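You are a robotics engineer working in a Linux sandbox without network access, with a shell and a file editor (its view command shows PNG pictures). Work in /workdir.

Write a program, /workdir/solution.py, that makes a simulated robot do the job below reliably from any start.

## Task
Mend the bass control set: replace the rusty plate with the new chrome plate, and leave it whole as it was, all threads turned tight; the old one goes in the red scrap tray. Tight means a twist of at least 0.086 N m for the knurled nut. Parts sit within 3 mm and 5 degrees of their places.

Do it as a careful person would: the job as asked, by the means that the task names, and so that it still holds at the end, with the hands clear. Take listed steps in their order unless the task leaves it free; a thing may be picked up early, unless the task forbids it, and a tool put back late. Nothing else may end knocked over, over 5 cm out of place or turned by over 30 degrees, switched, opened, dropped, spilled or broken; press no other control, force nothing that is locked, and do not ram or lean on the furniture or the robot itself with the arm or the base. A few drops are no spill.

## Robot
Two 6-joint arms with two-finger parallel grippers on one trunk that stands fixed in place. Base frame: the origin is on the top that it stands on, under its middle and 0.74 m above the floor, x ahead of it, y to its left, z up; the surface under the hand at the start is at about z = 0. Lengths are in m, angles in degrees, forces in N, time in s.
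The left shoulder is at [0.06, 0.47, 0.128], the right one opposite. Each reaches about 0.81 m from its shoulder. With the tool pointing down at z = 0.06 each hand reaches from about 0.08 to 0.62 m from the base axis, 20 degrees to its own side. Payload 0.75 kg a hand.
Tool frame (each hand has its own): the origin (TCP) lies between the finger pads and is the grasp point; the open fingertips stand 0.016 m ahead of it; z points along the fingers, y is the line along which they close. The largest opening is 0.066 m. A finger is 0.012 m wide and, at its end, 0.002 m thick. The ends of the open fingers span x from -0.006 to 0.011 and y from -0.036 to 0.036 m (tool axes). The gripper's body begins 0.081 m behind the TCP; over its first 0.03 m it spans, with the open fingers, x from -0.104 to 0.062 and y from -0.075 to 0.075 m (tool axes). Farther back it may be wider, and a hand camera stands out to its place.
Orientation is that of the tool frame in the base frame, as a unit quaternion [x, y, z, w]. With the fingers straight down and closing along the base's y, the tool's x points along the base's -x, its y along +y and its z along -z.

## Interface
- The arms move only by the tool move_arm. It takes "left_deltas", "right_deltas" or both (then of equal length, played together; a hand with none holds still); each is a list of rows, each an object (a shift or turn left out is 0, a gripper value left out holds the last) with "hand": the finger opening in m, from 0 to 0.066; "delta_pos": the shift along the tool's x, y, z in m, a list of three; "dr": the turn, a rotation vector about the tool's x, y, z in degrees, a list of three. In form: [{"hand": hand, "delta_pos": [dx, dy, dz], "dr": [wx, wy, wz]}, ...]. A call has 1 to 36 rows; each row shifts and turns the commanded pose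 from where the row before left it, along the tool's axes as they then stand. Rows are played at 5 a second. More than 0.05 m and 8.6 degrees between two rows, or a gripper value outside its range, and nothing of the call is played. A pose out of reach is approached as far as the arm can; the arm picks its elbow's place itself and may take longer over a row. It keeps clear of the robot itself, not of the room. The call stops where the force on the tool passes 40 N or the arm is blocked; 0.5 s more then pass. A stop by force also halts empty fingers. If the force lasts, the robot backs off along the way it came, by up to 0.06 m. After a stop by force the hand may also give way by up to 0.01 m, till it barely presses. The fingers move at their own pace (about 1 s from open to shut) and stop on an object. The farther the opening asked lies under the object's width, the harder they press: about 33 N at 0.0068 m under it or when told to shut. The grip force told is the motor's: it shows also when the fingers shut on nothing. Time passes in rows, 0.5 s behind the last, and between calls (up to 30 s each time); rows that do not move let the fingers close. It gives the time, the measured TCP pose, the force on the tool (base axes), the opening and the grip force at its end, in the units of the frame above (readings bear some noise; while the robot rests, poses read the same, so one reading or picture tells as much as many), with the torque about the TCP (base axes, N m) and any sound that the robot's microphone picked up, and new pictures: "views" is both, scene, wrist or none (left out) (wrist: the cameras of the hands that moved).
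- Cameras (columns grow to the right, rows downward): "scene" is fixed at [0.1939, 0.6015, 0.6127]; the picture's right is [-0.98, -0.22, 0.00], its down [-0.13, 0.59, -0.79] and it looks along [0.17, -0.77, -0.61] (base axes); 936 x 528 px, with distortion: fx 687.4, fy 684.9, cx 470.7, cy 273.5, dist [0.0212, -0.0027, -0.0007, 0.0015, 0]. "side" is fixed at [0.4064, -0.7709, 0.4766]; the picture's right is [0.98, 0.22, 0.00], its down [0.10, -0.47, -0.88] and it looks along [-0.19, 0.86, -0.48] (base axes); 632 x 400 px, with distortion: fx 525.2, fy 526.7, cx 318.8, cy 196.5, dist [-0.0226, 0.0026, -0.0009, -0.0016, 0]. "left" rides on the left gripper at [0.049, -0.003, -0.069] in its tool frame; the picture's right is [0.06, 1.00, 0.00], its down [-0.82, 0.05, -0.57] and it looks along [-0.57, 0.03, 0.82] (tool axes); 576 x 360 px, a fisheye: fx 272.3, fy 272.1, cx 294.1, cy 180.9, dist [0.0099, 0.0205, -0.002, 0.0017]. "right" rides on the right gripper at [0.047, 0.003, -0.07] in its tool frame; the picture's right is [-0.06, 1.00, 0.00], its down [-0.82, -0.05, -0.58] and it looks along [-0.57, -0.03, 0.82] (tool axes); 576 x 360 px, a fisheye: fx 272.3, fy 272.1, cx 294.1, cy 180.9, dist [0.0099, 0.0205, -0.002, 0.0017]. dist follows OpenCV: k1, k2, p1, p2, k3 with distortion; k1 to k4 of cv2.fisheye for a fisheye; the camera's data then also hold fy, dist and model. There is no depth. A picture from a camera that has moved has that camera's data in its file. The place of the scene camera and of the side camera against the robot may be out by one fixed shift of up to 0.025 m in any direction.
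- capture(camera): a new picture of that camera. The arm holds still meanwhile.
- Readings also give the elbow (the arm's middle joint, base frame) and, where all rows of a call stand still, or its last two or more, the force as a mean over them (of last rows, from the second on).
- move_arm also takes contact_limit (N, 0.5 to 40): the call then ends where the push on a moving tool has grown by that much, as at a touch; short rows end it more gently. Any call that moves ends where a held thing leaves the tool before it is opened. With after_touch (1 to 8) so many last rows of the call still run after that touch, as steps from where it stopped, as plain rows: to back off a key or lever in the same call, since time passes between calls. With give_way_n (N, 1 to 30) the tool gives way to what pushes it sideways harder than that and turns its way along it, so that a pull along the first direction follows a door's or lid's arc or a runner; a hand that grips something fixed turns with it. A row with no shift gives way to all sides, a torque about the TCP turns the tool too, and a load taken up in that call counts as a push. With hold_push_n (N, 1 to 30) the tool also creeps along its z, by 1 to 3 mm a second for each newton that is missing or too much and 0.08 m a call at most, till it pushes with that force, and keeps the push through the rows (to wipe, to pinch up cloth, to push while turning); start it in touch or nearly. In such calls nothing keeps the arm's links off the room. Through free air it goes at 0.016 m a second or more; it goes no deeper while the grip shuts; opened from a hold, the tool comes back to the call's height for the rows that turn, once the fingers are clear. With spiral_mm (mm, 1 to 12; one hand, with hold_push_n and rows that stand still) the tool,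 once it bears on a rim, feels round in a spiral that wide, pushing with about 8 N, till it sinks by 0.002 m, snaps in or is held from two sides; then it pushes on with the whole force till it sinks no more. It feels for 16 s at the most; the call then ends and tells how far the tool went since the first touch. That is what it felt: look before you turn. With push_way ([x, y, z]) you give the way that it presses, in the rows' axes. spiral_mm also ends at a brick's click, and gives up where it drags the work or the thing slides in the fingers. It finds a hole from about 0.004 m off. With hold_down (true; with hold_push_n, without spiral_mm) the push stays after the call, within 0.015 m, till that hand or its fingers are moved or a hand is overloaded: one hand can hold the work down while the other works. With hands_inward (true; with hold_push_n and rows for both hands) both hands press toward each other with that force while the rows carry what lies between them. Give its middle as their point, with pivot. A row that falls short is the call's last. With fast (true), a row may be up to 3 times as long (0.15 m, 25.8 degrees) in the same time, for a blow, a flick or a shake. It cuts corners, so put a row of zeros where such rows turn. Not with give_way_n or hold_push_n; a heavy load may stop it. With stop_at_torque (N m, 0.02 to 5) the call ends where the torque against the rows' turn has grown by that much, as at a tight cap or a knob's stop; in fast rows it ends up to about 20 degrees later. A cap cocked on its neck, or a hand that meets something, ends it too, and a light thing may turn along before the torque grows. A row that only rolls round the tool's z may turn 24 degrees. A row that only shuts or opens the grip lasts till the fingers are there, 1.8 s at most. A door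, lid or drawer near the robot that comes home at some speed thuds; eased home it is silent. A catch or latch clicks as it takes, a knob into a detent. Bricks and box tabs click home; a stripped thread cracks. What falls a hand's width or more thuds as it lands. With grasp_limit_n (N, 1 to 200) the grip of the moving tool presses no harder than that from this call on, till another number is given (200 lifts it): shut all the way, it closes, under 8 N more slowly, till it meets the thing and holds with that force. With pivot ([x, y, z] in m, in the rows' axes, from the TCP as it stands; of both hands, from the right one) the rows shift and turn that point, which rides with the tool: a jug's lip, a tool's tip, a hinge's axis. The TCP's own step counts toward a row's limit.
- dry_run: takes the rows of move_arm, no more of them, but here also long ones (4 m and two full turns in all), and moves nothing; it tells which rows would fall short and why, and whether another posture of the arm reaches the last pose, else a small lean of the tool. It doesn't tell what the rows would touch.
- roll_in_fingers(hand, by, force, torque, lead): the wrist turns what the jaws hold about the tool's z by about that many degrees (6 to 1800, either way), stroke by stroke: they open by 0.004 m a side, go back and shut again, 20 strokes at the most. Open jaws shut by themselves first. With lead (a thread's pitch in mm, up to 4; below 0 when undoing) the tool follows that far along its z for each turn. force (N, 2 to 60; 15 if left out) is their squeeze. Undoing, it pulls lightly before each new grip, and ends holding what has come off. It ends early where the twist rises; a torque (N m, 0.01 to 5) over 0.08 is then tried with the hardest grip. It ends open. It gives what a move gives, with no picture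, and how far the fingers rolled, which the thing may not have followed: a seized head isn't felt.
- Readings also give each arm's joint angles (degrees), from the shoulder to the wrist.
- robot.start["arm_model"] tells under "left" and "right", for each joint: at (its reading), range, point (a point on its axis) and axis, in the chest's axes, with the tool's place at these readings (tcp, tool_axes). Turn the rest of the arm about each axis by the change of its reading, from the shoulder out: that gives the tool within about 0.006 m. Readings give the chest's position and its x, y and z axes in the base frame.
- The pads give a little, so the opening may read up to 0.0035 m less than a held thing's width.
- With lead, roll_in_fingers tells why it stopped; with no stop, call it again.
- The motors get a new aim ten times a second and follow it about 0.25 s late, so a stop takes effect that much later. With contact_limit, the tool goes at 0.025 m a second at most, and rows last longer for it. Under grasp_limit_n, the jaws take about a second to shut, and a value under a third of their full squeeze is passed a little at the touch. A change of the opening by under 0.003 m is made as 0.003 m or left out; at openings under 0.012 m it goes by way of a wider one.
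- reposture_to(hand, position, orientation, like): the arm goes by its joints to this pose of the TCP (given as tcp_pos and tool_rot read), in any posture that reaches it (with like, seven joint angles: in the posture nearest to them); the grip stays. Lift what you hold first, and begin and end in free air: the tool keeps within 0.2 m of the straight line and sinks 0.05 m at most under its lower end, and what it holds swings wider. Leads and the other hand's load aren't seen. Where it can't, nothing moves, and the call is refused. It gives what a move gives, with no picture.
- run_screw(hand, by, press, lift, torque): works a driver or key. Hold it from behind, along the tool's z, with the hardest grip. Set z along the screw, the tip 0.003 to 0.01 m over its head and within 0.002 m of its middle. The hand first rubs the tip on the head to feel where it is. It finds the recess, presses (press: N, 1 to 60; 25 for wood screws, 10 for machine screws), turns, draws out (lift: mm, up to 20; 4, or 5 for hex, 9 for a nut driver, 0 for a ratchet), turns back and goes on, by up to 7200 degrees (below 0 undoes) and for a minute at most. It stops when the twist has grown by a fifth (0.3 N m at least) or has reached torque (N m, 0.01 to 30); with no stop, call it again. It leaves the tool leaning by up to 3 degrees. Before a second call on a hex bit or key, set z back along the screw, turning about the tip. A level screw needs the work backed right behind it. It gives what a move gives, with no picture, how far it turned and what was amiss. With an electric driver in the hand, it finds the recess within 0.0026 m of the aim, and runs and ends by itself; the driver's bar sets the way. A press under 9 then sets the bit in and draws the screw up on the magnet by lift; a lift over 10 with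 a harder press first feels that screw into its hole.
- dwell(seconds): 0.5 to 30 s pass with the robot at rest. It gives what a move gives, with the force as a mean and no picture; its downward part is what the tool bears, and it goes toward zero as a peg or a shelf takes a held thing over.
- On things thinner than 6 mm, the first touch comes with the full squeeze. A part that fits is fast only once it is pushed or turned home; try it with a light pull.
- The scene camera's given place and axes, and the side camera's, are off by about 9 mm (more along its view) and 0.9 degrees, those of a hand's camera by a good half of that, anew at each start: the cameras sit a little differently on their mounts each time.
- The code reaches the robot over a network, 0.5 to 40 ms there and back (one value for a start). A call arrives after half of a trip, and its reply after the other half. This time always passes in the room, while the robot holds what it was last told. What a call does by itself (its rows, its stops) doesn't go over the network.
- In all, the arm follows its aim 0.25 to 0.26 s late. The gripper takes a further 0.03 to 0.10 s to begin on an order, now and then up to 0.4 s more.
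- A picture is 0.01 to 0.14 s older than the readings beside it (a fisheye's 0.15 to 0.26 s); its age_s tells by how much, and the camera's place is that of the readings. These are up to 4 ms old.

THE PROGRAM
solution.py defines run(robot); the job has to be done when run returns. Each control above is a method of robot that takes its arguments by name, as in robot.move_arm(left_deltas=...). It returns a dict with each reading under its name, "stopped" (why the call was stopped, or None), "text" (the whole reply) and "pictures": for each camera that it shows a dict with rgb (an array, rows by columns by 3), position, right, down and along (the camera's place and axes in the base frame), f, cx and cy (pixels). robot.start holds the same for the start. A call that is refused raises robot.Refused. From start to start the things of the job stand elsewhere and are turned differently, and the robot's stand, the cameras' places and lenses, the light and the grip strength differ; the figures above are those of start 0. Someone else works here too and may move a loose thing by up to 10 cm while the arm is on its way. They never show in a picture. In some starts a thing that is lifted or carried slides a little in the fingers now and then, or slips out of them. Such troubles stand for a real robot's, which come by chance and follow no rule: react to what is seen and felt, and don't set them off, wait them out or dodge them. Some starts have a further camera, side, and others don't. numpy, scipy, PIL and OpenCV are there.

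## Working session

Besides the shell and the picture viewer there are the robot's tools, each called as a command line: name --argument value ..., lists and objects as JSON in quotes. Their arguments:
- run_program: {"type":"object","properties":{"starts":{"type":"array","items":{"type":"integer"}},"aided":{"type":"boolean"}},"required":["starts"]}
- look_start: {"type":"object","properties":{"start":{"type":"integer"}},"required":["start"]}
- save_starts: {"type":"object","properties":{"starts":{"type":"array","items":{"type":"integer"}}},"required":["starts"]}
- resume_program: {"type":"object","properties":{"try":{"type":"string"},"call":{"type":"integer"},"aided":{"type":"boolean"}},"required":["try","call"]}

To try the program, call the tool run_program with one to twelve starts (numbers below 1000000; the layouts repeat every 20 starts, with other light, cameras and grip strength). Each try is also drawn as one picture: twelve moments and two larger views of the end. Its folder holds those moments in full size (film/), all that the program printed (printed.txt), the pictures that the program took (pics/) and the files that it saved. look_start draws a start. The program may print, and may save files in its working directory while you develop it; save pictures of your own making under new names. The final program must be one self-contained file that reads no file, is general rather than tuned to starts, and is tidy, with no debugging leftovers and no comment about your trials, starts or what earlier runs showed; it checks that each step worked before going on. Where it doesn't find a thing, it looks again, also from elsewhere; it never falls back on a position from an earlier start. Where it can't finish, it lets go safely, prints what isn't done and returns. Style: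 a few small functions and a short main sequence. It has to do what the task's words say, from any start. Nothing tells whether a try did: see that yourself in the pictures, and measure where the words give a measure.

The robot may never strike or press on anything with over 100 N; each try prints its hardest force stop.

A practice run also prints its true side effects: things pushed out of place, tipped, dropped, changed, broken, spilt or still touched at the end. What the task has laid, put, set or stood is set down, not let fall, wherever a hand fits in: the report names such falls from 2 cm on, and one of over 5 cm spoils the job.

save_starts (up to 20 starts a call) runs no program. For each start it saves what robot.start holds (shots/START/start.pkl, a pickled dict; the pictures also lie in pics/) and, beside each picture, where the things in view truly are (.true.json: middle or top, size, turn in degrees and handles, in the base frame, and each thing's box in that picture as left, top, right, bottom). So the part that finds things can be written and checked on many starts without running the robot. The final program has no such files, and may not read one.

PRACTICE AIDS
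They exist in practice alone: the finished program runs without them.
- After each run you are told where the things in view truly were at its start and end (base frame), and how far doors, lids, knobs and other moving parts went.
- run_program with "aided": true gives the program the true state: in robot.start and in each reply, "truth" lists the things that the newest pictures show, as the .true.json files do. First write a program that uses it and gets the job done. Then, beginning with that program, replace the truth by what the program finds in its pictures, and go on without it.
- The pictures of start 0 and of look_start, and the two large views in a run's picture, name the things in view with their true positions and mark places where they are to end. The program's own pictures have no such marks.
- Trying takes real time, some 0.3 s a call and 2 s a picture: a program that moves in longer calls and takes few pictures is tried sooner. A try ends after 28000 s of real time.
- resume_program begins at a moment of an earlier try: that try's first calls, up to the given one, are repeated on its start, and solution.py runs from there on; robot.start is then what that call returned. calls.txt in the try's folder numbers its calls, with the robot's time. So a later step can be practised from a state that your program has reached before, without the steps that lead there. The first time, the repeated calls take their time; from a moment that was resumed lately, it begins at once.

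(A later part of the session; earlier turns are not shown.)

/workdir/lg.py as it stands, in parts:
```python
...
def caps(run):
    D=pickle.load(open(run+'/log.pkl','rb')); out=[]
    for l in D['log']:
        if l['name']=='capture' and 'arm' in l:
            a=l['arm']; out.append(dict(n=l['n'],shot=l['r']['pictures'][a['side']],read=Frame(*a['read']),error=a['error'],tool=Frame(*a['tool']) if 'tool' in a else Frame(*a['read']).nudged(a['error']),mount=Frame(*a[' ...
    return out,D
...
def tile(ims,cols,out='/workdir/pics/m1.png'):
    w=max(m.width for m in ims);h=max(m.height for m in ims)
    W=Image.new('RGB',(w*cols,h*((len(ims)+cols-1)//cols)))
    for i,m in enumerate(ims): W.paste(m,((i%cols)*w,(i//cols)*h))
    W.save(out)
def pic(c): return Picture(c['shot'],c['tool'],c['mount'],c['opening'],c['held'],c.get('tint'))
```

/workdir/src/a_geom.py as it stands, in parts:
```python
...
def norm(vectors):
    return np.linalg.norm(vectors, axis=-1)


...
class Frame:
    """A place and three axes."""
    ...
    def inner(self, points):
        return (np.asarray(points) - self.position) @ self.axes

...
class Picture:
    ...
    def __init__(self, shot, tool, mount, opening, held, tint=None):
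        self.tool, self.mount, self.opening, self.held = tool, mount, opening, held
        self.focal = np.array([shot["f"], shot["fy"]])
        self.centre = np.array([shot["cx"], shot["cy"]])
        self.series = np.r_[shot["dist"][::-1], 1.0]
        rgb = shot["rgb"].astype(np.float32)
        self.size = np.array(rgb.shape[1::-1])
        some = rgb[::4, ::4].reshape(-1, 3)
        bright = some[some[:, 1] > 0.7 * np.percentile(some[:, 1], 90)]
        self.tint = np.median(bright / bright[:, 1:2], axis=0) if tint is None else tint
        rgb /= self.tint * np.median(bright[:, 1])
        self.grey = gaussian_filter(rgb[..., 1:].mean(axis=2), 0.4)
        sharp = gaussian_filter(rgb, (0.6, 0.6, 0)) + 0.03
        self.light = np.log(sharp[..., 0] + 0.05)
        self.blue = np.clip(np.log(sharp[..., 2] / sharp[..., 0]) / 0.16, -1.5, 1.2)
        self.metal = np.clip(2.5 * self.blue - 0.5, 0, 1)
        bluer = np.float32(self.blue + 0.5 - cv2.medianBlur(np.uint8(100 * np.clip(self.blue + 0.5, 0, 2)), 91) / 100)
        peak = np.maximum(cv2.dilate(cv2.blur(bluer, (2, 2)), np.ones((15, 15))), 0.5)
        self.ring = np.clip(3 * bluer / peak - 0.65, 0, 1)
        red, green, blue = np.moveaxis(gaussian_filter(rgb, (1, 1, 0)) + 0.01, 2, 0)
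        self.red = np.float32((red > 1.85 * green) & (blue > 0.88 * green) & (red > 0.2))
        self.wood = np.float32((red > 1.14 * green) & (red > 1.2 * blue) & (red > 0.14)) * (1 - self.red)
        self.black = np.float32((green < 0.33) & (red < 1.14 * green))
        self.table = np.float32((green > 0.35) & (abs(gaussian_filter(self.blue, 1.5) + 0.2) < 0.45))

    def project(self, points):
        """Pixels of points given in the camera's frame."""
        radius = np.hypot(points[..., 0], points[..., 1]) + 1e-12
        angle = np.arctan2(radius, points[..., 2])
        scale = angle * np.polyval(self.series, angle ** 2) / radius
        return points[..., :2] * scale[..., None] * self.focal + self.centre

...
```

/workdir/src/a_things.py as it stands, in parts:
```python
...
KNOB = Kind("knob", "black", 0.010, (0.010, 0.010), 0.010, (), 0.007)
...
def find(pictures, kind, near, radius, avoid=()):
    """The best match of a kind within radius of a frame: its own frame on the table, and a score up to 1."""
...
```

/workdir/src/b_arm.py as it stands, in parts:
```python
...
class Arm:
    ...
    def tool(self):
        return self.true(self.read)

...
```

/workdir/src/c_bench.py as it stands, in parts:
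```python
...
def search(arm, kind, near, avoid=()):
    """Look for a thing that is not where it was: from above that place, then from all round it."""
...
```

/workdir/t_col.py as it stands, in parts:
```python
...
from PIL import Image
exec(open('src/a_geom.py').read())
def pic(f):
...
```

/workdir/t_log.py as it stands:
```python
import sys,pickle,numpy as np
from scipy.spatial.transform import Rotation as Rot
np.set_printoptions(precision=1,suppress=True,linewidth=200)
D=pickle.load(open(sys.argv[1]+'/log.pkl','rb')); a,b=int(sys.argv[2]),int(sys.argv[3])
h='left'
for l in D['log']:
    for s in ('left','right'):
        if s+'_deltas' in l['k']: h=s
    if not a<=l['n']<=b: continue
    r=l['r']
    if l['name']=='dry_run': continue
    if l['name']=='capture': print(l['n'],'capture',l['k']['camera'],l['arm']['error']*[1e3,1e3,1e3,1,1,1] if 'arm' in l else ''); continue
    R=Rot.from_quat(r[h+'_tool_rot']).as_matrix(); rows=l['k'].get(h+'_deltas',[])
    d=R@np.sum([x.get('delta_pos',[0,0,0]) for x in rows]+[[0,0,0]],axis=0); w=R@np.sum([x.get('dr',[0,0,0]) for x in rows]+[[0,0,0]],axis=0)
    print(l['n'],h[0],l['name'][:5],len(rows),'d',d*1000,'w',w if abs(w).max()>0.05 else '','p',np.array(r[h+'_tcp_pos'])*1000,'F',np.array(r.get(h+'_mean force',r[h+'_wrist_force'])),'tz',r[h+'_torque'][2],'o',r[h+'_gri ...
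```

View /workdir/pics/m1.png

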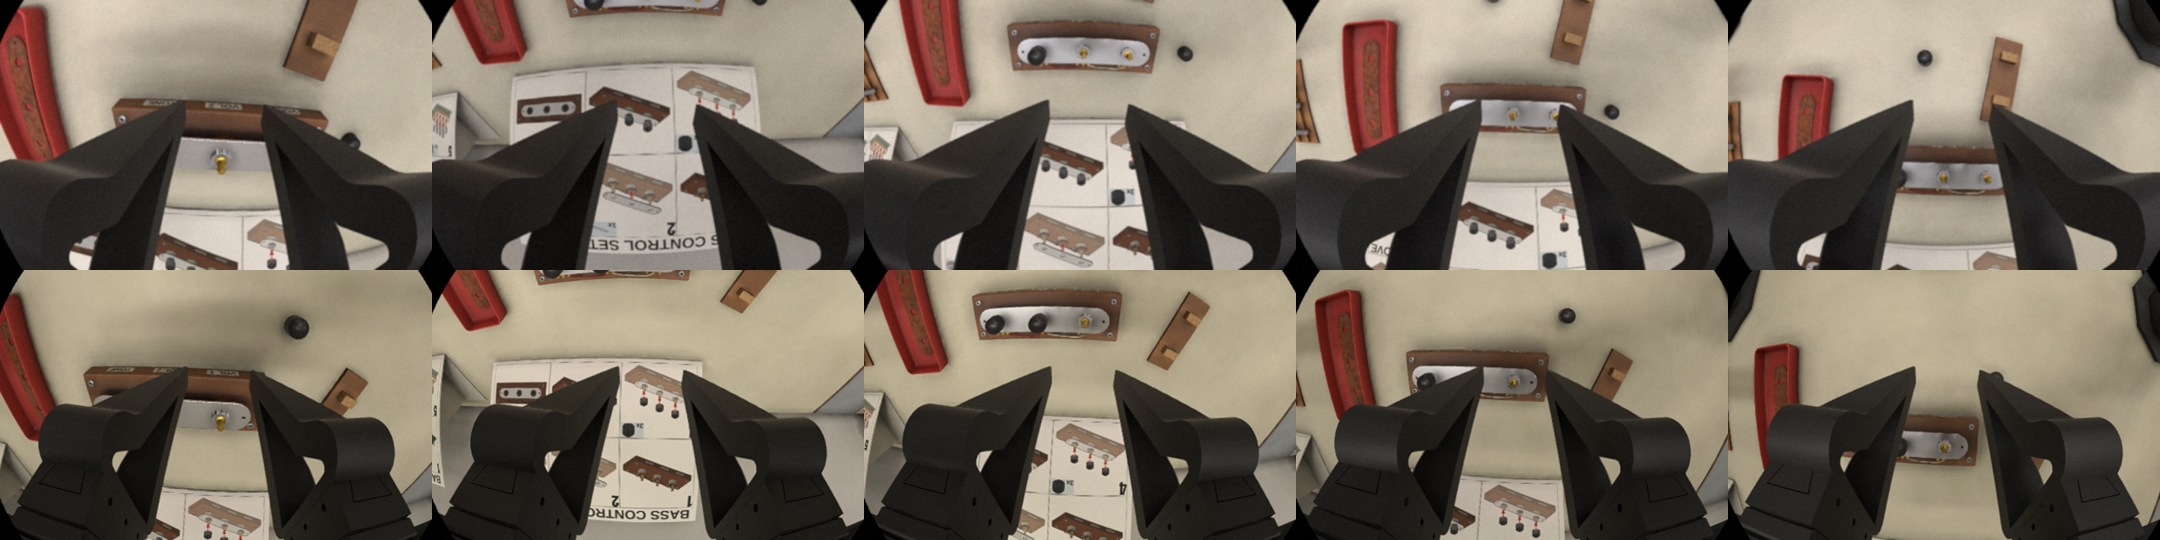

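```bash
cd /workdir && cat > t_search.py <<'E'
exec(open('/workdir/lg.py').read())
ims=[]
for run,a,b,p in [('035_start22',1885,1926,(0.218,0.031)),('035_start26',1940,1984,(0.233,0.075))]:
    C,D=caps('runs/'+run)
    cs=[c for c in C if a<=c['n']<=b]
    st=[v for k,v in D['states'].items() if k<=a][-1]; base=Frame(*st['bench']['base'][1:]); print(base.position)
    for c in cs:
        P=pic(c)
        f,s=find([P],KNOB,Frame([*p,0],np.eye(3)),0.025); print(run,c['n'],(f.position*1000).round(),round(float(s),2))
        if s>0.2:
            u=P.project((P.tool@P.mount).inner(f.position+[0,0,0.01])).astype(int); box=(u[0]-30,u[1]-30,u[0]+30,u[1]+30)
            ims+=[Image.fromarray(c['shot']['rgb']).crop(box).resize((180,180),Image.BICUBIC),Image.fromarray(np.uint8(255*P.black)).crop(box).resize((180,180))]
tile(ims,8)
E
python3 t_search.py
```

```text
[0.37 0.07 0.  ]
035_start22 1890 [237.  37.   0.] 0.0
035_start22 1895 [216.   6.   0.] 0.0
035_start22 1898 [216.   6.   0.] 0.0
035_start22 1901 [228.  47.   0.] 0.09
035_start22 1904 [224.  40.   0.] 0.17
035_start22 1909 [216.   6.   0.] 0.0
035_start22 1915 [216.   6.   0.] 0.0
035_start22 1918 [216.   6.   0.] 0.0
035_start22 1921 [224.  36.   0.] 0.21
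035_start22 1924 [224.  40.   0.] 0.21
[ 0.32 -0.04  0.  ]
035_start26 1949 [235.  73.   0.] 0.75
035_start26 1954 [231.  50.   0.] 0.0
035_start26 1957 [251.  58.   0.] 0.09
035_start26 1960 [235.  73.   0.] 0.36
035_start26 1963 [230.  57.   0.] 0.17
035_start26 1968 [235.  72.   0.] 0.19
035_start26 1973 [231.  50.   0.] 0.0
035_start26 1976 [245.  93.   0.] 0.0
035_start26 1979 [235.  74.   0.] 0.24
035_start26 1982 [235.  73.   0.] 0.29
```

View /workdir/pics/m1.png

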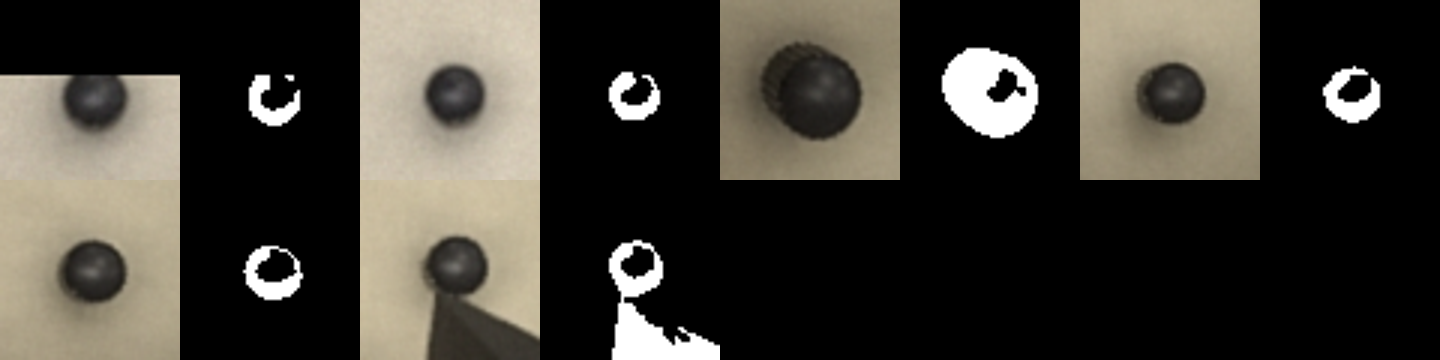

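```bash
cd /workdir && python3 - <<'E'
def sub(f,a,b,n=1):
    s=open(f).read(); assert s.count(a)>=1,(f,a); assert n==0 or s.count(a)==n,(f,a,s.count(a)); open(f,'w').write(s.replace(a,b))
sub('src/a_geom.py','''        self.black = np.float32((green < 0.33) & (red < 1.14 * green))
''','''        matt = cv2.morphologyEx(green, cv2.MORPH_OPEN, cv2.getStructuringElement(cv2.MORPH_ELLIPSE, (13, 13)))
        self.black = np.float32((matt < 0.4) & (red < 1.14 * green))
''')
E
python3 t_search.py; cat > t_kscore.py <<'E'
exec(open('/workdir/lg.py').read())
import re
for run in sorted(glob.glob('runs/035_*')):
    C,D=caps(run); byn={c['n']:c for c in C}; out=[]
    for l in open(run+'/trace.txt'):
        m=re.match(r'\s*(\d+)\s+find knob r(30|8) \[\s*(\S+)\s+(\S+).* s (\S+)',l)
        if m and int(m[1]) in byn and float(m[5])>0.48:
            f,s=find([pic(byn[int(m[1])])],KNOB,Frame([float(m[3])/1e3,float(m[4])/1e3,0],np.eye(3)),0.01)
            out.append((float(m[5]),s,1000*norm(f.position[:2]-[float(m[3])/1e3,float(m[4])/1e3])))
    out=np.array(out); print(run,len(out),'old min',out[:,0].min(),'new min %.2f mean %.2f'%(out[:,1].min(),out[:,1].mean()),'max d %.1f'%out[:,2].max())
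E
python3 t_kscore.py
```

```text
[0.37 0.07 0.  ]
035_start22 1890 [237.  37.   0.] 0.0
035_start22 1895 [216.   6.   0.] 0.0
035_start22 1898 [216.   6.   0.] 0.0
035_start22 1901 [228.  47.   0.] 0.09
035_start22 1904 [225.  40.   0.] 0.77
035_start22 1909 [216.   6.   0.] 0.0
035_start22 1915 [216.   6.   0.] 0.0
035_start22 1918 [216.   6.   0.] 0.0
035_start22 1921 [224.  36.   0.] 0.74
035_start22 1924 [225.  40.   0.] 0.71
[ 0.32 -0.04  0.  ]
035_start26 1949 [235.  73.   0.] 0.88
035_start26 1954 [231.  50.   0.] 0.0
035_start26 1957 [251.  58.   0.] 0.09
035_start26 1960 [235.  73.   0.] 0.85
035_start26 1963 [230.  57.   0.] 0.17
035_start26 1968 [235.  72.   0.] 0.21
035_start26 1973 [231.  50.   0.] 0.0
035_start26 1976 [245.  93.   0.] 0.0
035_start26 1979 [235.  74.   0.] 0.82
035_start26 1982 [235.  74.   0.] 0.92
runs/035_start20 9 old min 0.76 new min 0.81 mean 0.94 max d 0.8
runs/035_start21 11 old min 0.7 new min 0.84 mean 0.96 max d 0.8
runs/035_start22 6 old min 0.5 new min 0.33 mean 0.85 max d 8.8
runs/035_start23 9 old min 0.81 new min 0.80 mean 0.92 max d 0.8
runs/035_start24 9 old min 0.68 new min 0.86 mean 0.94 max d 0.8
runs/035_start25 9 old min 0.68 new min 0.83 mean 0.94 max d 0.8
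runs/035_start26 7 old min 0.81 new min 0.87 mean 0.95 max d 0.8
runs/035_start27 9 old min 0.72 new min 0.89 mean 0.95 max d 1.1
runs/035_start28 9 old min 0.73 new min 0.82 mean 0.94 max d 1.1
runs/035_start29 9 old min 0.8 new min 0.88 mean 0.95 max d 0.8
runs/035_start30 9 old min 0.63 new min 0.68 mean 0.91 max d 2.4
runs/035_start31 9 old min 0.61 new min 0.87 mean 0.95 max d 0.8
```

```bash
cd /workdir && cat > t_touch.py <<'E'
import sys,glob,re
for run in sorted(glob.glob('runs/%s_*'%sys.argv[1])):
    out={}; step=None
    for l in open(run+'/trace.txt'):
        m=re.search(r'>> (park \w\w\w|pick_up \w\w\w|push_knob|start_nut|undo_nut|tighten_nut|lay_in_tray)',l)
        if m: step=m[1]
        m=re.search(r' touch (\S+)',l)
        if m: out.setdefault(step,[]).append(m[1])
    print(run[-7:],' | '.join(k[:4]+k[-3:]+' '+' '.join(v) for k,v in out.items()))
E
python3 t_touch.py 035; grep -h "heard" runs/035_*/trace.txt | sed 's/.*heard/heard/' | sort | uniq -c
```

```text
start20 parkkno -0.5 -1.4 1.9 | undonut 0.6 -0.2 0.5 | parknut -1.4 0.4 -2.4 | lay_ray -0.1 | picknut -1.2 -0.4 -0.3 | starnut 2.6 1.3 0.9 | tighnut 0.7 -0.1 0.6 | pickkno 0.0 -0.0 -0.1 | pushnob 8.6 0.7 12.6 12.4 13.0 12.6 2.7 3.7
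start21 parkkno -2.1 -1.9 -1.2 | undonut 0.9 0.1 0.1 | parknut -2.5 -2.9 -4.0 | lay_ray 0.8 | picknut 0.1 0.4 -0.9 | starnut 0.6 0.3 2.0 | tighnut 0.5 0.2 0.2 | pickkno -0.6 -0.1 -0.0 | pushnob 0.8 1.4 2.6
start22 parkkno -1.0 -0.0 -1.1 | undonut 1.2 0.5 0.9 | parknut -1.4 0.2 -1.0 | lay_ray 7.3 | picknut 0.4 0.5 0.3 | starnut 3.5 1.2 3.2 | tighnut 1.0 0.4 1.3 | pickkno 0.2 | pushnob 3.6
start23 parkkno -0.4 -1.9 0.5 | undonut 0.7 -0.0 0.5 | parknut -1.4 -1.9 -1.8 | lay_ray 2.8 | picknut -0.2 0.5 0.9 | starnut 0.7 0.6 1.5 | tighnut 0.2 -0.1 0.8 | pickkno -0.2 0.1 -0.0 | pushnob 1.3 12.0 2.4 1.5
start24 parkkno -1.0 -1.6 -0.9 | undonut 0.4 0.0 0.0 | parknut -1.0 -1.3 -1.6 | lay_ray -4.0 | picknut 0.9 -0.3 0.4 | starnut 0.3 4.4 -0.1 | tighnut 0.8 -0.0 0.2 | pickkno 0.1 0.2 -0.1 | pushnob 0.9 11.0 0.7 1.9
start25 parkkno 0.2 -1.5 0.4 | undonut 1.0 0.0 0.4 | parknut 0.6 0.8 -2.1 | lay_ray 1.1 | picknut 0.7 0.2 0.3 | starnut 3.3 2.8 0.0 | tighnut 1.0 -0.2 0.2 | pickkno 0.2 0.2 0.4 | pushnob 1.0 1.0 1.0
start26 parkkno -0.4 -0.6 0.5 | undonut 0.7 0.4 0.9 | parknut -2.0 -1.6 -1.0 | lay_ray 0.7 | picknut -0.0 0.8 -0.2 | starnut 4.4 0.2 0.9 | tighnut 0.9 0.3 0.8 | pickkno 0.5 1.1 | pushnob 1.6 1.5
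start27 parkkno -1.0 -0.4 -0.6 | undonut 0.6 0.2 0.0 | parknut -2.1 -1.6 -1.5 | lay_ray 1.4 | picknut 0.0 0.2 0.8 | starnut 0.5 -0.2 -0.3 | tighnut 0.4 -0.1 -0.2 | pickkno 0.5 0.5 0.2 | pushnob 0.7 0.7 1.5
start28 parkkno -1.5 -0.7 -1.6 | undonut 0.7 -0.0 0.4 | parknut -1.1 0.9 -1.8 | lay_ray 2.4 | picknut -0.1 0.5 0.6 | starnut 3.3 0.5 5.6 | tighnut 0.6 -0.2 0.0 | pickkno 0.3 0.4 -0.4 | pushnob 14.0 13.9 14.3 3.9 0.7 1.3
start29 parkkno -2.0 0.7 0.6 | undonut 0.8 -0.3 0.8 | parknut 0.5 -2.5 -1.7 | lay_ray -0.7 | picknut -0.1 0.2 -0.2 | starnut 1.1 3.0 2.8 | tighnut 0.3 -0.1 0.4 | pickkno -0.1 -0.1 -0.0 | pushnob 0.4 1.1 1.7
start30 parkkno -0.1 -2.2 -1.3 | undonut 1.2 0.2 1.4 | parknut -0.1 -0.8 -1.2 | lay_ray 1.5 | picknut -0.2 0.2 0.0 | starnut 3.3 5.4 0.4 | tighnut 1.2 0.4 1.6 | pickkno 0.2 0.8 -0.6 | pushnob 2.5 12.5 12.6 12.7 3.1 2.1
start31 parkkno -0.7 -0.4 0.1 | undonut 0.9 -0.4 0.3 | parknut -0.3 -2.6 0.2 | lay_ray 1.0 | picknut 0.8 -0.6 0.1 | starnut 0.8 -0.2 1.6 | tighnut 0.7 -0.5 0.2 | pickkno 0.4 -0.2 -0.2 | pushnob 2.8 0.4 2.1
     36 heard: pop
     33 heard: snap
```

```bash
cd /workdir && for s in 20 28 30 23 24; do echo == $s; awk '/>> pick_up knob/{f=1} f' runs/035_start$s/trace.txt | grep -v "find\|hover\|approach\|fit_base\|put_back" | grep -B1 -A0 "touch\|grasp\|fit_outline \[ *[0-9]\.[0-9] \|correct" | grep "glide False\|touch\|grasp\|fit_outline \[ *[0-9]\.[0-9] \|correct" | cut -c1-130 | awk '{$1=$1};1' | grep -v "glide False.* [0-9]\.[0-9]\] F.* w 3[34]" ; done | head -120
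```

```text
== 20
1714 glide False miss [ 0. 0.6 7. 0.4 -0.1 0.2] r tip [299.2 -96.5 -0. ] F [2. 4. 7.] w 33.8
1714 touch 0.0
1719 grasp True r tip [300. -95.2 0.2] F [ 2. 4. -0.] w 19.0
1728 fit_outline [ 3.7 0. 16. ] [ 0. -0. 0.] d [ 0.7 0. 0. 0. -0. 0. ] q 0.77
1734 correct r [-0.6 -1.4 -2.3 0. -3.3 -0. -0.2]
1749 glide False miss [-0.1 -0.4 3.6 -0.2 0.3 -0.1] r tip [367.3 -99.1 52.6] F [-4. -4. 10.] w 19.0
1749 touch 8.6
1758 correct r [-0.4 -0.8 -2.1 -0.2 -3.2 0. -0.2]
1778 glide False miss [-0.3 0.1 7.7 0.3 -0.3 -0. ] r tip [367.3 -98.5 44.6] F [-5. -5. 7.] w 18.7
1778 touch 0.7
1838 glide False miss [-0. 0.5 7. -0.3 0.4 0. ] r tip [302.6 -41.5 -0. ] F [-0. -0. 7.] w 33.8
1838 touch -0.0
1843 grasp True r tip [303.2 -39.8 2.6] F [-4. -7. 0.] w 19.0
1853 fit_outline [ 4.2 -0.3 16. ] [ 0. -0. 0.] d [ 1.2 -0.3 0. 0. -0. 0. ] q 0.73
1859 correct r [-0.1 -0.9 -2. 0.3 -3.1 -0. -0.1]
1873 glide False miss [ 0. 0.8 7.6 0. -0.1 0.1] r tip [368.8 -45.6 56.6] F [ 5. 10. 9.] w 18.7
1873 touch 12.6
1882 correct r [-0.3 -1.2 -2.1 0.6 -3.1 0. -0.1]
1896 glide False miss [ 0.4 0.5 7.4 1.3 -0.7 0.2] r tip [369.4 -45.5 56.3] F [ 5. 8. 10.] w 18.7
1896 touch 12.4
1905 correct r [ 0. -0.4 -1.8 0.1 -3. 0. 0.1]
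1940 glide False miss [-0.5 1.1 8. -0.2 0.1 0.1] r tip [367. -45.3 57. ] F [6. 9. 8.] w 18.7
1940 touch 13.0
1949 correct r [-0.4 -1. -2. 0.3 -3.2 -0. 0. ]
1965 glide False miss [ 1.4 1.2 7.6 0.7 -0.5 -0.2] r tip [371.6 -45. 56.5] F [1. 1. 9.] w 18.7
1965 touch 12.6
1974 correct r [-0.1 -1.3 -2.2 0.4 -3.2 0. 0. ]
2006 glide False miss [-0.9 -0.3 9.7 0.6 -0.3 0.3] r tip [368. -47.7 46.7] F [-5. -6. 6.] w 18.7
2006 touch 2.7
2078 glide False miss [-0.2 0.2 6.9 0.1 -0.2 0.4] l tip [297.2 5.2 -0.1] F [ 2. -2. 8.] w 34.3
2078 touch -0.1
2083 grasp True l tip [297.8 2.6 2.2] F [-4. 8. -0.] w 19.0
2092 fit_outline [ 4.1 0. 16. ] [-0. -0. 0.] d [ 1.1 0. 0. -0. -0. 0. ] q 1.00
2098 correct l [ 2.8 -9.2 1.4 0.6 -1.3 -0. 0.9]
2117 glide False miss [-0.5 -0.7 10.7 -0.1 0.1 -0.4] l tip [368.8 4.7 47.7] F [ 3. -5. 8.] w 18.7
2117 touch 3.7
== 28
1830 glide False miss [ 0.6 -0.4 7.3 -0.4 -0.3 -0.1] l tip [303.2 3.1 0.3] F [-3. 7. 9.] w 32.8
1830 touch 0.3
1835 grasp True l tip [305.9 -3.8 3.5] F [ 3. -5. 0.] w 19.0
1843 fit_outline [ 2.2 0.3 16. ] [0. 0. 0.] d [-0.8 0.3 -0. 0. 0. 0. ] q 0.28
1849 correct l [ 1. 0.8 -0.4 -0.7 1.2 -0. -1.4]
1860 glide False miss [ 0.5 -0. 9. -0.3 -0.2 0. ] l tip [368. 6.8 58. ] F [ 7. -10. 10.] w 19.0
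1860 touch 14.0
1869 correct l [ 0.9 0.9 -0.6 -0.7 1.1 0. -1.4]
1881 glide False miss [ 0.2 -0.6 8.9 -0.5 -0.1 -0.1] l tip [367.6 6.2 57.9] F [ 7. -11. 10.] w 19.0
1881 touch 13.9
1890 correct l [ 1.3 1.1 -0.1 -0.9 1.3 -0. -1.4]
1912 glide False miss [-0.1 -0.7 9.3 -0.6 -0.1 0. ] l tip [366. 6. 58.3] F [ 5. -10. 10.] w 19.0
1912 touch 14.3
1921 correct l [ 1.3 0.9 -0.6 -0.7 1.1 0. -1.5]
1937 glide False miss [ 1.7 0.2 10.9 -0.4 -0.6 0.2] l tip [370.5 7. 47.9] F [ 9. -12. 7.] w 19.0
1937 touch 3.9
2007 touch 0.4
2012 grasp True l tip [302.6 56.4 0.5] F [ 2. -2. 0.] w 18.8
2023 fit_outline [ 2.8 0.1 16. ] [ 0. 0. -0.] d [-0.2 0.1 -0. 0. 0. -0. ] q 0.75
2029 correct l [ 0.5 0.3 -0.8 -0.4 1.2 0. -1.8]
2047 glide False miss [-0.2 -0.4 7.7 0.2 0.1 -0.3] l tip [366.4 58.5 44.7] F [ 2. -6. 9.] w 18.8
2047 touch 0.7
2115 glide False miss [-0.5 -0.6 6.6 -0.3 -0. -0.4] l tip [368.7 196.8 -0.4] F [-4. 1. 8.] w 33.9
2115 touch -0.4
2120 grasp True l tip [370.9 199.9 -0.6] F [ 3. -2. 1.] w 18.8
2135 correct l [-0.7 -0.4 0.3 -0.3 0.9 0. -1.9]
2191 glide False miss [-0.7 -0.7 8.3 0.1 -0.1 -0.4] l tip [366.6 110.2 45.3] F [-3. 3. 9.] w 18.8
2191 touch 1.3
== 30
1792 touch 0.2
1797 grasp True r tip [304.9 -93.3 0.6] F [1. 1. 0.] w 19.0
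1806 fit_outline [ 4.2 0. 16. ] [ 0. -0. 0.] d [ 1.2 0. 0. 0. -0. 0. ] q 0.58
1812 correct r [-0.7 0.3 0.7 -1.5 -3.3 -0. 5.6]
1842 glide False miss [-0.8 0.6 9.5 -0. -0.2 0.3] r tip [367.2 -98. 46.5] F [-0. -0. 9.] w 19.0
1842 touch 2.5
1905 touch 0.8
1910 grasp True r tip [303. -39.2 2.8] F [ 4. 7. -0.] w 19.0
1919 fit_outline [ 0.3 0.8 16. ] [0. 0. 0.] d [-2.7 0.8 -0. 0. 0. 0. ] q 0.23
1925 correct r [ 0.7 -0. -0.1 -0.6 -3.1 -0. 5.9]
1949 glide False miss [-0. 0.5 7.5 -0.2 0. 0.1] r tip [367.9 -46.1 56.5] F [4. 5. 9.] w 18.7
1949 touch 12.5
1958 correct r [ 0.5 -1.1 -0. -0.1 -3.1 0. 5.8]
1973 glide False miss [ 0.5 -0.1 7.6 1.1 -0.6 -0. ] r tip [368.6 -46.4 56.5] F [7. 8. 9.] w 18.7
1973 touch 12.6
1982 correct r [ 0.7 -0.7 -0.1 -0.3 -3. -0. 5.9]
1995 glide False miss [ 0.3 0.9 7.7 0.3 -0.5 0.1] r tip [367.1 -45.6 56.7] F [ 5. 6. 11.] w 18.7
1995 touch 12.7
2004 correct r [ 0.4 -0.6 0.3 -0.3 -3.1 0. 6. ]
2021 glide False miss [ 0.6 -0.7 10.1 -0. -0.2 -0.2] r tip [369.9 -47.2 47. ] F [ 2. 3. 10.] w 18.7
2021 touch 3.1
2091 glide False miss [-0.4 0.8 6.4 0.6 0.2 -0.1] l tip [298.6 5. -0.6] F [-6. 12. 8.] w 33.1
2091 touch -0.6
2096 grasp True l tip [300. 2.3 -0. ] F [ 4. -7. 1.] w 18.7
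2108 fit_outline [ 3.2 -0. 16. ] [0. 0. 0.] d [ 0.2 -0. 0. 0. 0. 0. ] q 0.96
2114 correct l [6.6 2. 1.1 2.9 2.3 0. 4.4]
2131 glide False miss [-0.1 -0.3 9.1 0.1 0.3 -0.2] l tip [369.2 5.2 46.1] F [ 4. -8. 11.] w 18.7
2131 touch 2.1
== 23
1711 glide False miss [-0.3 0.6 6.8 1. -0.1 -0.1] r tip [241.2 -37.4 -0.2] F [ 0. 2. 10.] w 34.0
1711 touch -0.2
1716 grasp True r tip [241.6 -36.2 0.3] F [ 0. -0. -0.] w 18.9
1726 fit_outline [ 3.7 -0.1 16. ] [0. 0. 0.] d [ 0.7 -0.1 0. 0. 0. 0. ] q 0.96
1732 correct r [-0.1 0.2 1.9 1.1 2.3 -0. 1.8]
1750 glide False miss [-0.4 -0.3 8.3 -0.1 0.1 -0.1] r tip [317.8 -40.3 45.3] F [-0. 1. 8.] w 18.9
1750 touch 1.3
1818 touch 0.1
1823 grasp True l tip [250.1 6.6 2. ] F [-4. 8. 0.] w 18.9
1833 fit_outline [ 4.2 -0. 16. ] [ 0. -0. 0.] d [ 1.2 -0. 0. 0. -0. 0. ] q 1.00
1839 correct l [ 0.4 0.3 -0.8 -0.3 -0.6 -0. -1.6]
1850 glide False miss [ 0.7 -0. 7. -0.2 -0.2 0. ] l tip [318.9 11.9 56. ] F [ 4. -8. 12.] w 18.9
1850 touch 12.0
1859 correct l [ 0.5 0.7 -0.9 -0.3 -0.7 -0. -1.6]
1875 glide False miss [-0.7 -0.3 9.4 -0.3 -0.1 -0.1] l tip [317.5 11.5 46.4] F [ 4. -6. 7.] w 18.9
1875 touch 2.4
1943 glide False miss [-0.8 0.4 7. -0.8 -0.4 -0. ] l tip [248.5 61.6 -0.1] F [-2. 5. 10.] w 34.2
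1943 touch -0.0
1948 grasp True l tip [248.4 60.2 0.2] F [-2. 4. 0.] w 18.9
1957 fit_outline [ 2.5 -0.1 16. ] [-0. -0. 0.] d [-0.5 -0.1 0. -0. -0. 0. ] q 1.00
1963 correct l [-0.5 0.2 -0.3 -0.1 -0.8 -0. -1.6]
2003 glide False miss [-0.6 -0.7 8.5 0.2 -0. -0.1] l tip [315.3 63.3 45.5] F [-1. -1. 8.] w 18.9
2003 touch 1.5
== 24
```

```bash
cd /workdir && python3 t_log.py runs/035_start28 1824 1841 | cut -c1-130; python3 t_log.py runs/035_start20 1834 1845| cut -c1-130;  python3 t_log.py runs/035_start30 1901 1912| cut -c1-130; python3 t_log.py runs/035_start23 1814 1825| cut -c1-130
```

```text
1824 l move_ 1 d [ 0.  -0.9 -2.5] w [ 0.   0.  -0.1] p [303.7   5.   20.5] F [-4.8 11.8  0.6] tz -0.08 o 0.0336
1825 l move_ 1 d [ 0.3 -1.1 -1.5] w [ 0.   0.  -0.2] p [303.9   4.8  19.2] F [-5.2 11.5  1. ] tz 0.0 o 0.0336
1826 l move_ 1 d [ 0.2 -1.  -1.5] w [ 0.   0.  -0.2] p [304.7   4.1  17.6] F [-5.8 12.7  0.7] tz 0.04 o 0.0336
1827 l move_ 1 d [-0.2 -0.6 -1.5] w [ 0.   0.  -0.1] p [305.    3.4  17.1] F [-6.7 13.6  3.1] tz 0.03 o 0.0333
1828 l move_ 1 d [-0.4 -0.2 -1.5] w [ 0.   0.  -0.1] p [305.1   2.9  17.1] F [-6.9 13.9  3.4] tz 0.01 o 0.033
1829 l move_ 1 d [-0.5  0.1 -1.5] w [ 0.   0.  -0.1] p [304.9   2.8  17. ] F [-7.7 14.5  5. ] tz 0.12 o 0.033
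1830 l move_ 1 d [-0.4  0.2 -1.5] w  p [304.9   2.7  17. ] F [-3.1  7.2  8.8] tz 0.06 o 0.0328
1831 l dwell 0 d [0. 0. 0.] w  p [304.9   2.6  17. ] F [-2.7  7.3  8.8] tz 0.08 o 0.0328
1832 l move_ 1 d [ 1.9 -3.9 13.5] w [-1.5 -0.8 -0. ] p [307.3  -2.1  20.1] F [-1.7  6.7 -0.2] tz 0.05 o 0.0336
1833 l dwell 0 d [0. 0. 0.] w  p [307.8  -3.5  20.1] F [ 1.9 -2.6  0.3] tz 0.08 o 0.0336
1834 l move_ 1 d [ 0.2 -0.4  0.2] w [-0.1 -0.  -0. ] p [307.7  -3.4  20.1] F [ 0.3  0.6 -0.2] tz 0.06 o 0.0336
1835 l move_ 3 d [0. 0. 0.] w  p [307.4  -3.8  20.2] F [ 1.8 -3.2 -0.1] tz 0.12 o 0.019
1836 l move_ 1 d [-0.  -0.   2.5] w  p [306.8  -3.5  20.2] F [ 1.9 -3.1 -2.8] tz 0.12 o 0.019
1837 l move_ 1 d [ 0.4 -0.2  2.5] w  p [306.3  -2.   20.3] F [-1.4  1.7 -2.5] tz 0.12 o 0.019
1838 l move_ 1 d [ 0.7 -1.1  2.5] w  p [306.1  -1.9  22.4] F [-2.1  2.8 -3. ] tz 0.11 o 0.019
1839 l move_ 1 d [ 0.8 -1.2  2.5] w  p [306.7  -2.9  25.5] F [-2.1  3.5 -3.3] tz 0.06 o 0.019
1840 l move_ 1 d [ 0.4 -0.6  2.5] w  p [306.8  -3.3  27.4] F [-1.6  3.4 -4. ] tz 0.06 o 0.019
1841 l move_ 1 d [ 0.4 -0.4  2.5] w  p [307.   -3.6  29.7] F [-1.6  2.3 -4.1] tz 0.13 o 0.019
1834 r move_ 1 d [-0.2 -0.9 -1.8] w  p [305.3 -41.5  21.4] F [2.2 2.5 2.5] tz 0.0 o 0.0338
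1835 r move_ 1 d [ 0.5  0.2 -1.5] w  p [305.3 -41.6  21.3] F [-0.7 -2.9  3.6] tz -0.02 o 0.0338
1836 r move_ 1 d [ 0.5  0.3 -1.5] w  p [305.6 -41.2  20. ] F [ 0.3 -0.2  3.1] tz -0.05 o 0.0338
1837 r move_ 1 d [ 0.3  0.  -1.5] w  p [306.  -40.8  18.7] F [0.5 0.  3.9] tz -0.05 o 0.0338
1838 r move_ 1 d [ 0.1 -0.2 -1.5] w  p [306.1 -40.6  18.1] F [-0.5 -0.1  6.9] tz -0.04 o 0.0338
1839 r dwell 0 d [0. 0. 0.] w  p [306.1 -40.6  18.1] F [1.  2.  6.8] tz -0.09 o 0.0338
1840 r move_ 1 d [2.2 3.6 8.9] w [ 1.1 -0.6  0. ] p [306.  -40.5  18.1] F [4.6 7.5 3.2] tz 0.03 o 0.0343
1841 r dwell 0 d [0. 0. 0.] w  p [306.  -40.6  18.1] F [5.3 8.  2.2] tz -0.03 o 0.0343
1842 r move_ 1 d [1.2 2.  2.3] w [ 0.4 -0.2  0. ] p [306.4 -39.3  19.5] F [-3.4 -6.1 -2.8] tz -0.02 o 0.0338
1843 r move_ 3 d [0. 0. 0.] w  p [306.6 -39.1  20.7] F [-4.3 -6.7 -0.4] tz -0.13 o 0.019
1844 r move_ 1 d [0.  0.  2.5] w  p [306.5 -39.4  20.8] F [-1.   0.2 -0.5] tz -0.04 o 0.019
1845 r move_ 1 d [0.1 0.2 2.5] w  p [306.3 -39.6  20.9] F [ 0.5 -0.2 -2.1] tz 0.01 o 0.019
1901 r move_ 1 d [-0.4  0.3 -1.5] w  p [304.3 -44.4  18.3] F [-2.  -1.9  2.3] tz -0.13 o 0.0338
1902 r move_ 1 d [ 0.1  0.6 -1.5] w [ 0.   0.  -0.1] p [304.3 -44.4  16.6] F [-1.4 -1.8  2.7] tz -0.05 o 0.0338
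1903 r move_ 1 d [ 0.1  0.6 -1.5] w [ 0.   0.  -0.1] p [304.2 -44.3  16.1] F [ -7.3 -10.4   5. ] tz -0.09 o 0.0341
1904 r move_ 1 d [ 0.2  0.6 -1.5] w [ 0.   0.  -0.1] p [304.2 -44.3  16.1] F [ -6.5 -10.3   6.3] tz -0.08 o 0.0343
1905 r move_ 1 d [ 0.2  0.6 -1.5] w [ 0.   0.  -0.1] p [304.2 -44.1  16.1] F [-4.3 -7.5 11.1] tz 0.01 o 0.0346
1906 r dwell 0 d [0. 0. 0.] w  p [304.2 -44.1  16.1] F [-2.5 -5.1 10.6] tz 0.07 o 0.0346
1907 r move_ 1 d [ 2.7  4.6 14. ] w [ 1.6 -1.   0. ] p [305.8 -41.5  17.9] F [-3.6 -7.5 -2.6] tz 0.11 o 0.0338
1908 r dwell 0 d [0. 0. 0.] w  p [305.9 -41.2  18.1] F [-3.2 -5.7 -1.6] tz 0.03 o 0.0338
1909 r move_ 1 d [-0.9 -1.5 -1.8] w [-0.3  0.2 -0. ] p [306.8 -40.   18. ] F [2.9 4.9 0. ] tz 0.07 o 0.0338
1910 r move_ 3 d [0. 0. 0.] w  p [306.6 -39.8  18.1] F [3.6 6.  0.4] tz 0.02 o 0.019
1911 r move_ 1 d [-0.   0.   2.5] w  p [306.4 -40.2  18.1] F [ 2.6  4.1 -1.7] tz 0.01 o 0.019
1912 r move_ 1 d [0.1 0.3 2.5] w  p [305.6 -41.   18.3] F [ 0.6  1.3 -2. ] tz 0.04 o 0.0187
1814 l move_ 1 d [ 0.   0.2 -1.2] w [ 0.  -0.  -0.1] p [252.1   8.   20.6] F [0.2 0.5 2.5] tz 0.08 o 0.0337
1815 l move_ 1 d [ 0.1 -0.1 -1.5] w [ 0.  -0.  -0.1] p [252.    7.9  18.5] F [ 0.6 -2.5  3.4] tz 0.1 o 0.0337
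1816 l move_ 1 d [ 0.2 -0.  -1.5] w  p [252.1   7.6  18.1] F [ 1.7 -2.9  3. ] tz 0.09 o 0.0337
1817 l move_ 1 d [ 0.1  0.2 -1.5] w  p [252.2   7.3  16.9] F [-0.5  2.1  4. ] tz 0.16 o 0.0337
1818 l move_ 1 d [ 0.   0.3 -1.5] w  p [252.2   7.2  16.9] F [ 1.3 -3.3  8.9] tz 0.11 o 0.0335
1819 l dwell 0 d [0. 0. 0.] w  p [252.2   7.2  16.8] F [ 1.2 -3.1  8. ] tz 0.13 o 0.0335
1820 l move_ 1 d [ 1.9 -4.5 10.5] w [-1.3 -0.6 -0. ] p [252.6   6.7  16.8] F [ 2.5 -4.6  2.2] tz 0.06 o 0.0338
1821 l dwell 0 d [0. 0. 0.] w  p [252.6   6.7  16.9] F [ 2.2 -5.1  1.6] tz 0.06 o 0.0338
1822 l move_ 1 d [ 0.6 -1.5  1.9] w [-0.3 -0.1 -0. ] p [252.3   6.7  18.2] F [-3.6  9.2 -1.5] tz 0.04 o 0.0337
1823 l move_ 3 d [0. 0. 0.] w  p [252.4   6.2  18.8] F [-3.4  8.1 -0.6] tz 0.08 o 0.0189
1824 l move_ 1 d [ 0.  -0.1  2.5] w  p [252.2   6.7  19.1] F [-2.7  5.4 -0.6] tz 0.1 o 0.0189
1825 l move_ 1 d [ 0.1 -0.4  2.5] w  p [251.9   7.4  19.6] F [-2.6  5.6 -2.1] tz 0.11 o 0.0189
```

```bash
cd /workdir && for s in 22 24; do grep -A12 ">> lay_in_tray" runs/035_start$s/trace.txt | cut -c1-140; done; n=$(grep -A12 ">> lay_in_tray" runs/035_start22/trace.txt | grep touch | awk '{print $1}'); python3 t_log.py runs/035_start22 $((n-8)) $((n+6)) | cut -c1-130
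```

```text
 849   >> lay_in_tray rusty plate67.1
 849     >> hover
 850       [dry] right hand would fall short: row 1 (row 1: the arm is stretched; short by 0.024 m and 32.0 degrees; another posture of the 
 856       find scrap tray r30 [ 344.9 -146.9    0. ] [ 0.   0.  85.9] d [-2. -2.] s 1.00
 880     glide False miss [ 1.  -0.8  2.3  0.2  0.  -0.2] r tip [ 349.1 -148.    11. ] F [-4. -5. 12.] w 30.9
 880     touch 7.3
 895     glide True miss [-0.2 -0.5 -0.7 -0.7  0.4  0.1] r tip [ 349.9 -146.8   30.9] F [-2. -0. -6.] w 38.1
 898     find scrap tray r120 [ 344.9 -142.9    0. ] [ 0.   0.  85.9] d [0. 4.] s 0.42
 898     find rusty plate r24 [ 348.9 -148.9    0. ] [ 0.   0.  85.9] d [ 4. -6.] s 0.85
 898 >> fit_chrome_plate
 898   >> pick_up_plate chrome plate67.1
 898     >> choose_plate_grip
 905     >> hover
 875   >> lay_in_tray rusty plate69.2
 875     >> hover
 881       find scrap tray r30 [299.7 -94.8   0. ] [ 0.   0.  81.6] d [ -8. -14.] s 0.85
 886       find scrap tray r30 [297.7 -94.8   0. ] [ 0.   0.  81.6] d [-2.  0.] s 0.87
 908     glide True miss [-0.2 -0.2  0.2  0.3  0.  -0.1] r tip [298.6 -95.    8.3] F [2. 1. 3.] w 31.2
 916     glide False miss [-0.6  0.1  3.   0.5  0.   0.3] r tip [298.3 -94.6  -0.9] F [-2. -2.  7.] w 31.2
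 916     touch -4.0
 931     glide True miss [-0.1 -0.3 -0.8 -0.8  0.6 -0.3] r tip [298.9 -94.   19.1] F [-2. -0. -6.] w 38.2
 934     find scrap tray r120 [293.7 -92.8   0. ] [ 0.   0.  81.6] d [-4.  2.] s 0.47
 934     find rusty plate r24 [293.7 -90.8   0. ] [ 0.   0.  81.6] d [0. 2.] s 0.87
 934 >> fit_chrome_plate
 934   >> pick_up_plate chrome plate69.2
 934     >> choose_plate_grip
872 r move_ 1 d [ 0.2 -0.4 -2.5] w  p [ 333.8 -151.    35.5] F [0.6 2.8 4.4] tz -0.05 o 0.0309
873 r move_ 1 d [ 0.  -0.7 -2.5] w [ 0.   0.  -0.1] p [ 333.4 -151.7   33. ] F [1.  2.2 3.1] tz -0.04 o 0.0309
874 r move_ 1 d [ 0.3 -0.3 -2.5] w  p [ 333.4 -151.6   30.6] F [0.3 2.5 3.4] tz 0.01 o 0.0309
875 r move_ 1 d [ 0.3 -0.4 -2.5] w  p [ 333.8 -151.8   28. ] F [0.8 2.2 3. ] tz -0.03 o 0.0309
876 r move_ 1 d [ 0.  -0.3 -2.5] w [ 0.   0.  -0.1] p [ 334.4 -151.9   25.9] F [0.3 2.8 3.3] tz -0.04 o 0.0309
877 r move_ 1 d [-0.3 -0.2 -2.5] w [ 0.   0.  -0.1] p [ 333.7 -153.3   23.6] F [-0.4  1.2  4.2] tz 0.03 o 0.0309
878 r move_ 1 d [ 0.1  0.6 -2.5] w  p [ 333.7 -153.7   21.2] F [-2.6 -1.2  4.5] tz -0.03 o 0.0309
879 r move_ 1 d [ 0.1  0.9 -2.5] w [-0.  -0.   0.1] p [ 334.2 -153.5   21.1] F [-2.2 -2.   8.1] tz -0.04 o 0.0309
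880 r move_ 1 d [-0.2  0.8 -2.5] w  p [ 334.8 -153.1   20.9] F [-4.  -4.7 12. ] tz -0.09 o 0.0309
881 r dwell 0 d [0. 0. 0.] w  p [ 334.9 -153.    20.9] F [-4.1 -4.9 10.9] tz -0.06 o 0.0309
882 r move_ 1 d [1.8 3.3 9.2] w [ 1.2 -0.7  0. ] p [ 335.7 -151.9   21.2] F [-0.4 -0.8  1.6] tz 0.02 o 0.0309
883 r dwell 0 d [0. 0. 0.] w  p [ 335.8 -151.9   21.3] F [-0.2 -0.6  2.1] tz 0.04 o 0.0309
884 r move_ 1 d [0.5 0.8 1.8] w [ 0.2 -0.1  0. ] p [ 335.8 -151.9   21.3] F [-0.8 -1.6 -0.1] tz 0.06 o 0.0309
885 r move_ 3 d [0. 0. 0.] w  p [ 335.8 -151.4   21.5] F [-0.8 -1.6 -0.4] tz 0.04 o 0.0381
886 r move_ 1 d [-0.   0.   2.5] w  p [ 335.7 -151.5   21.5] F [ 0.3  1.7 -3.4] tz 0.06 o 0.0381
```

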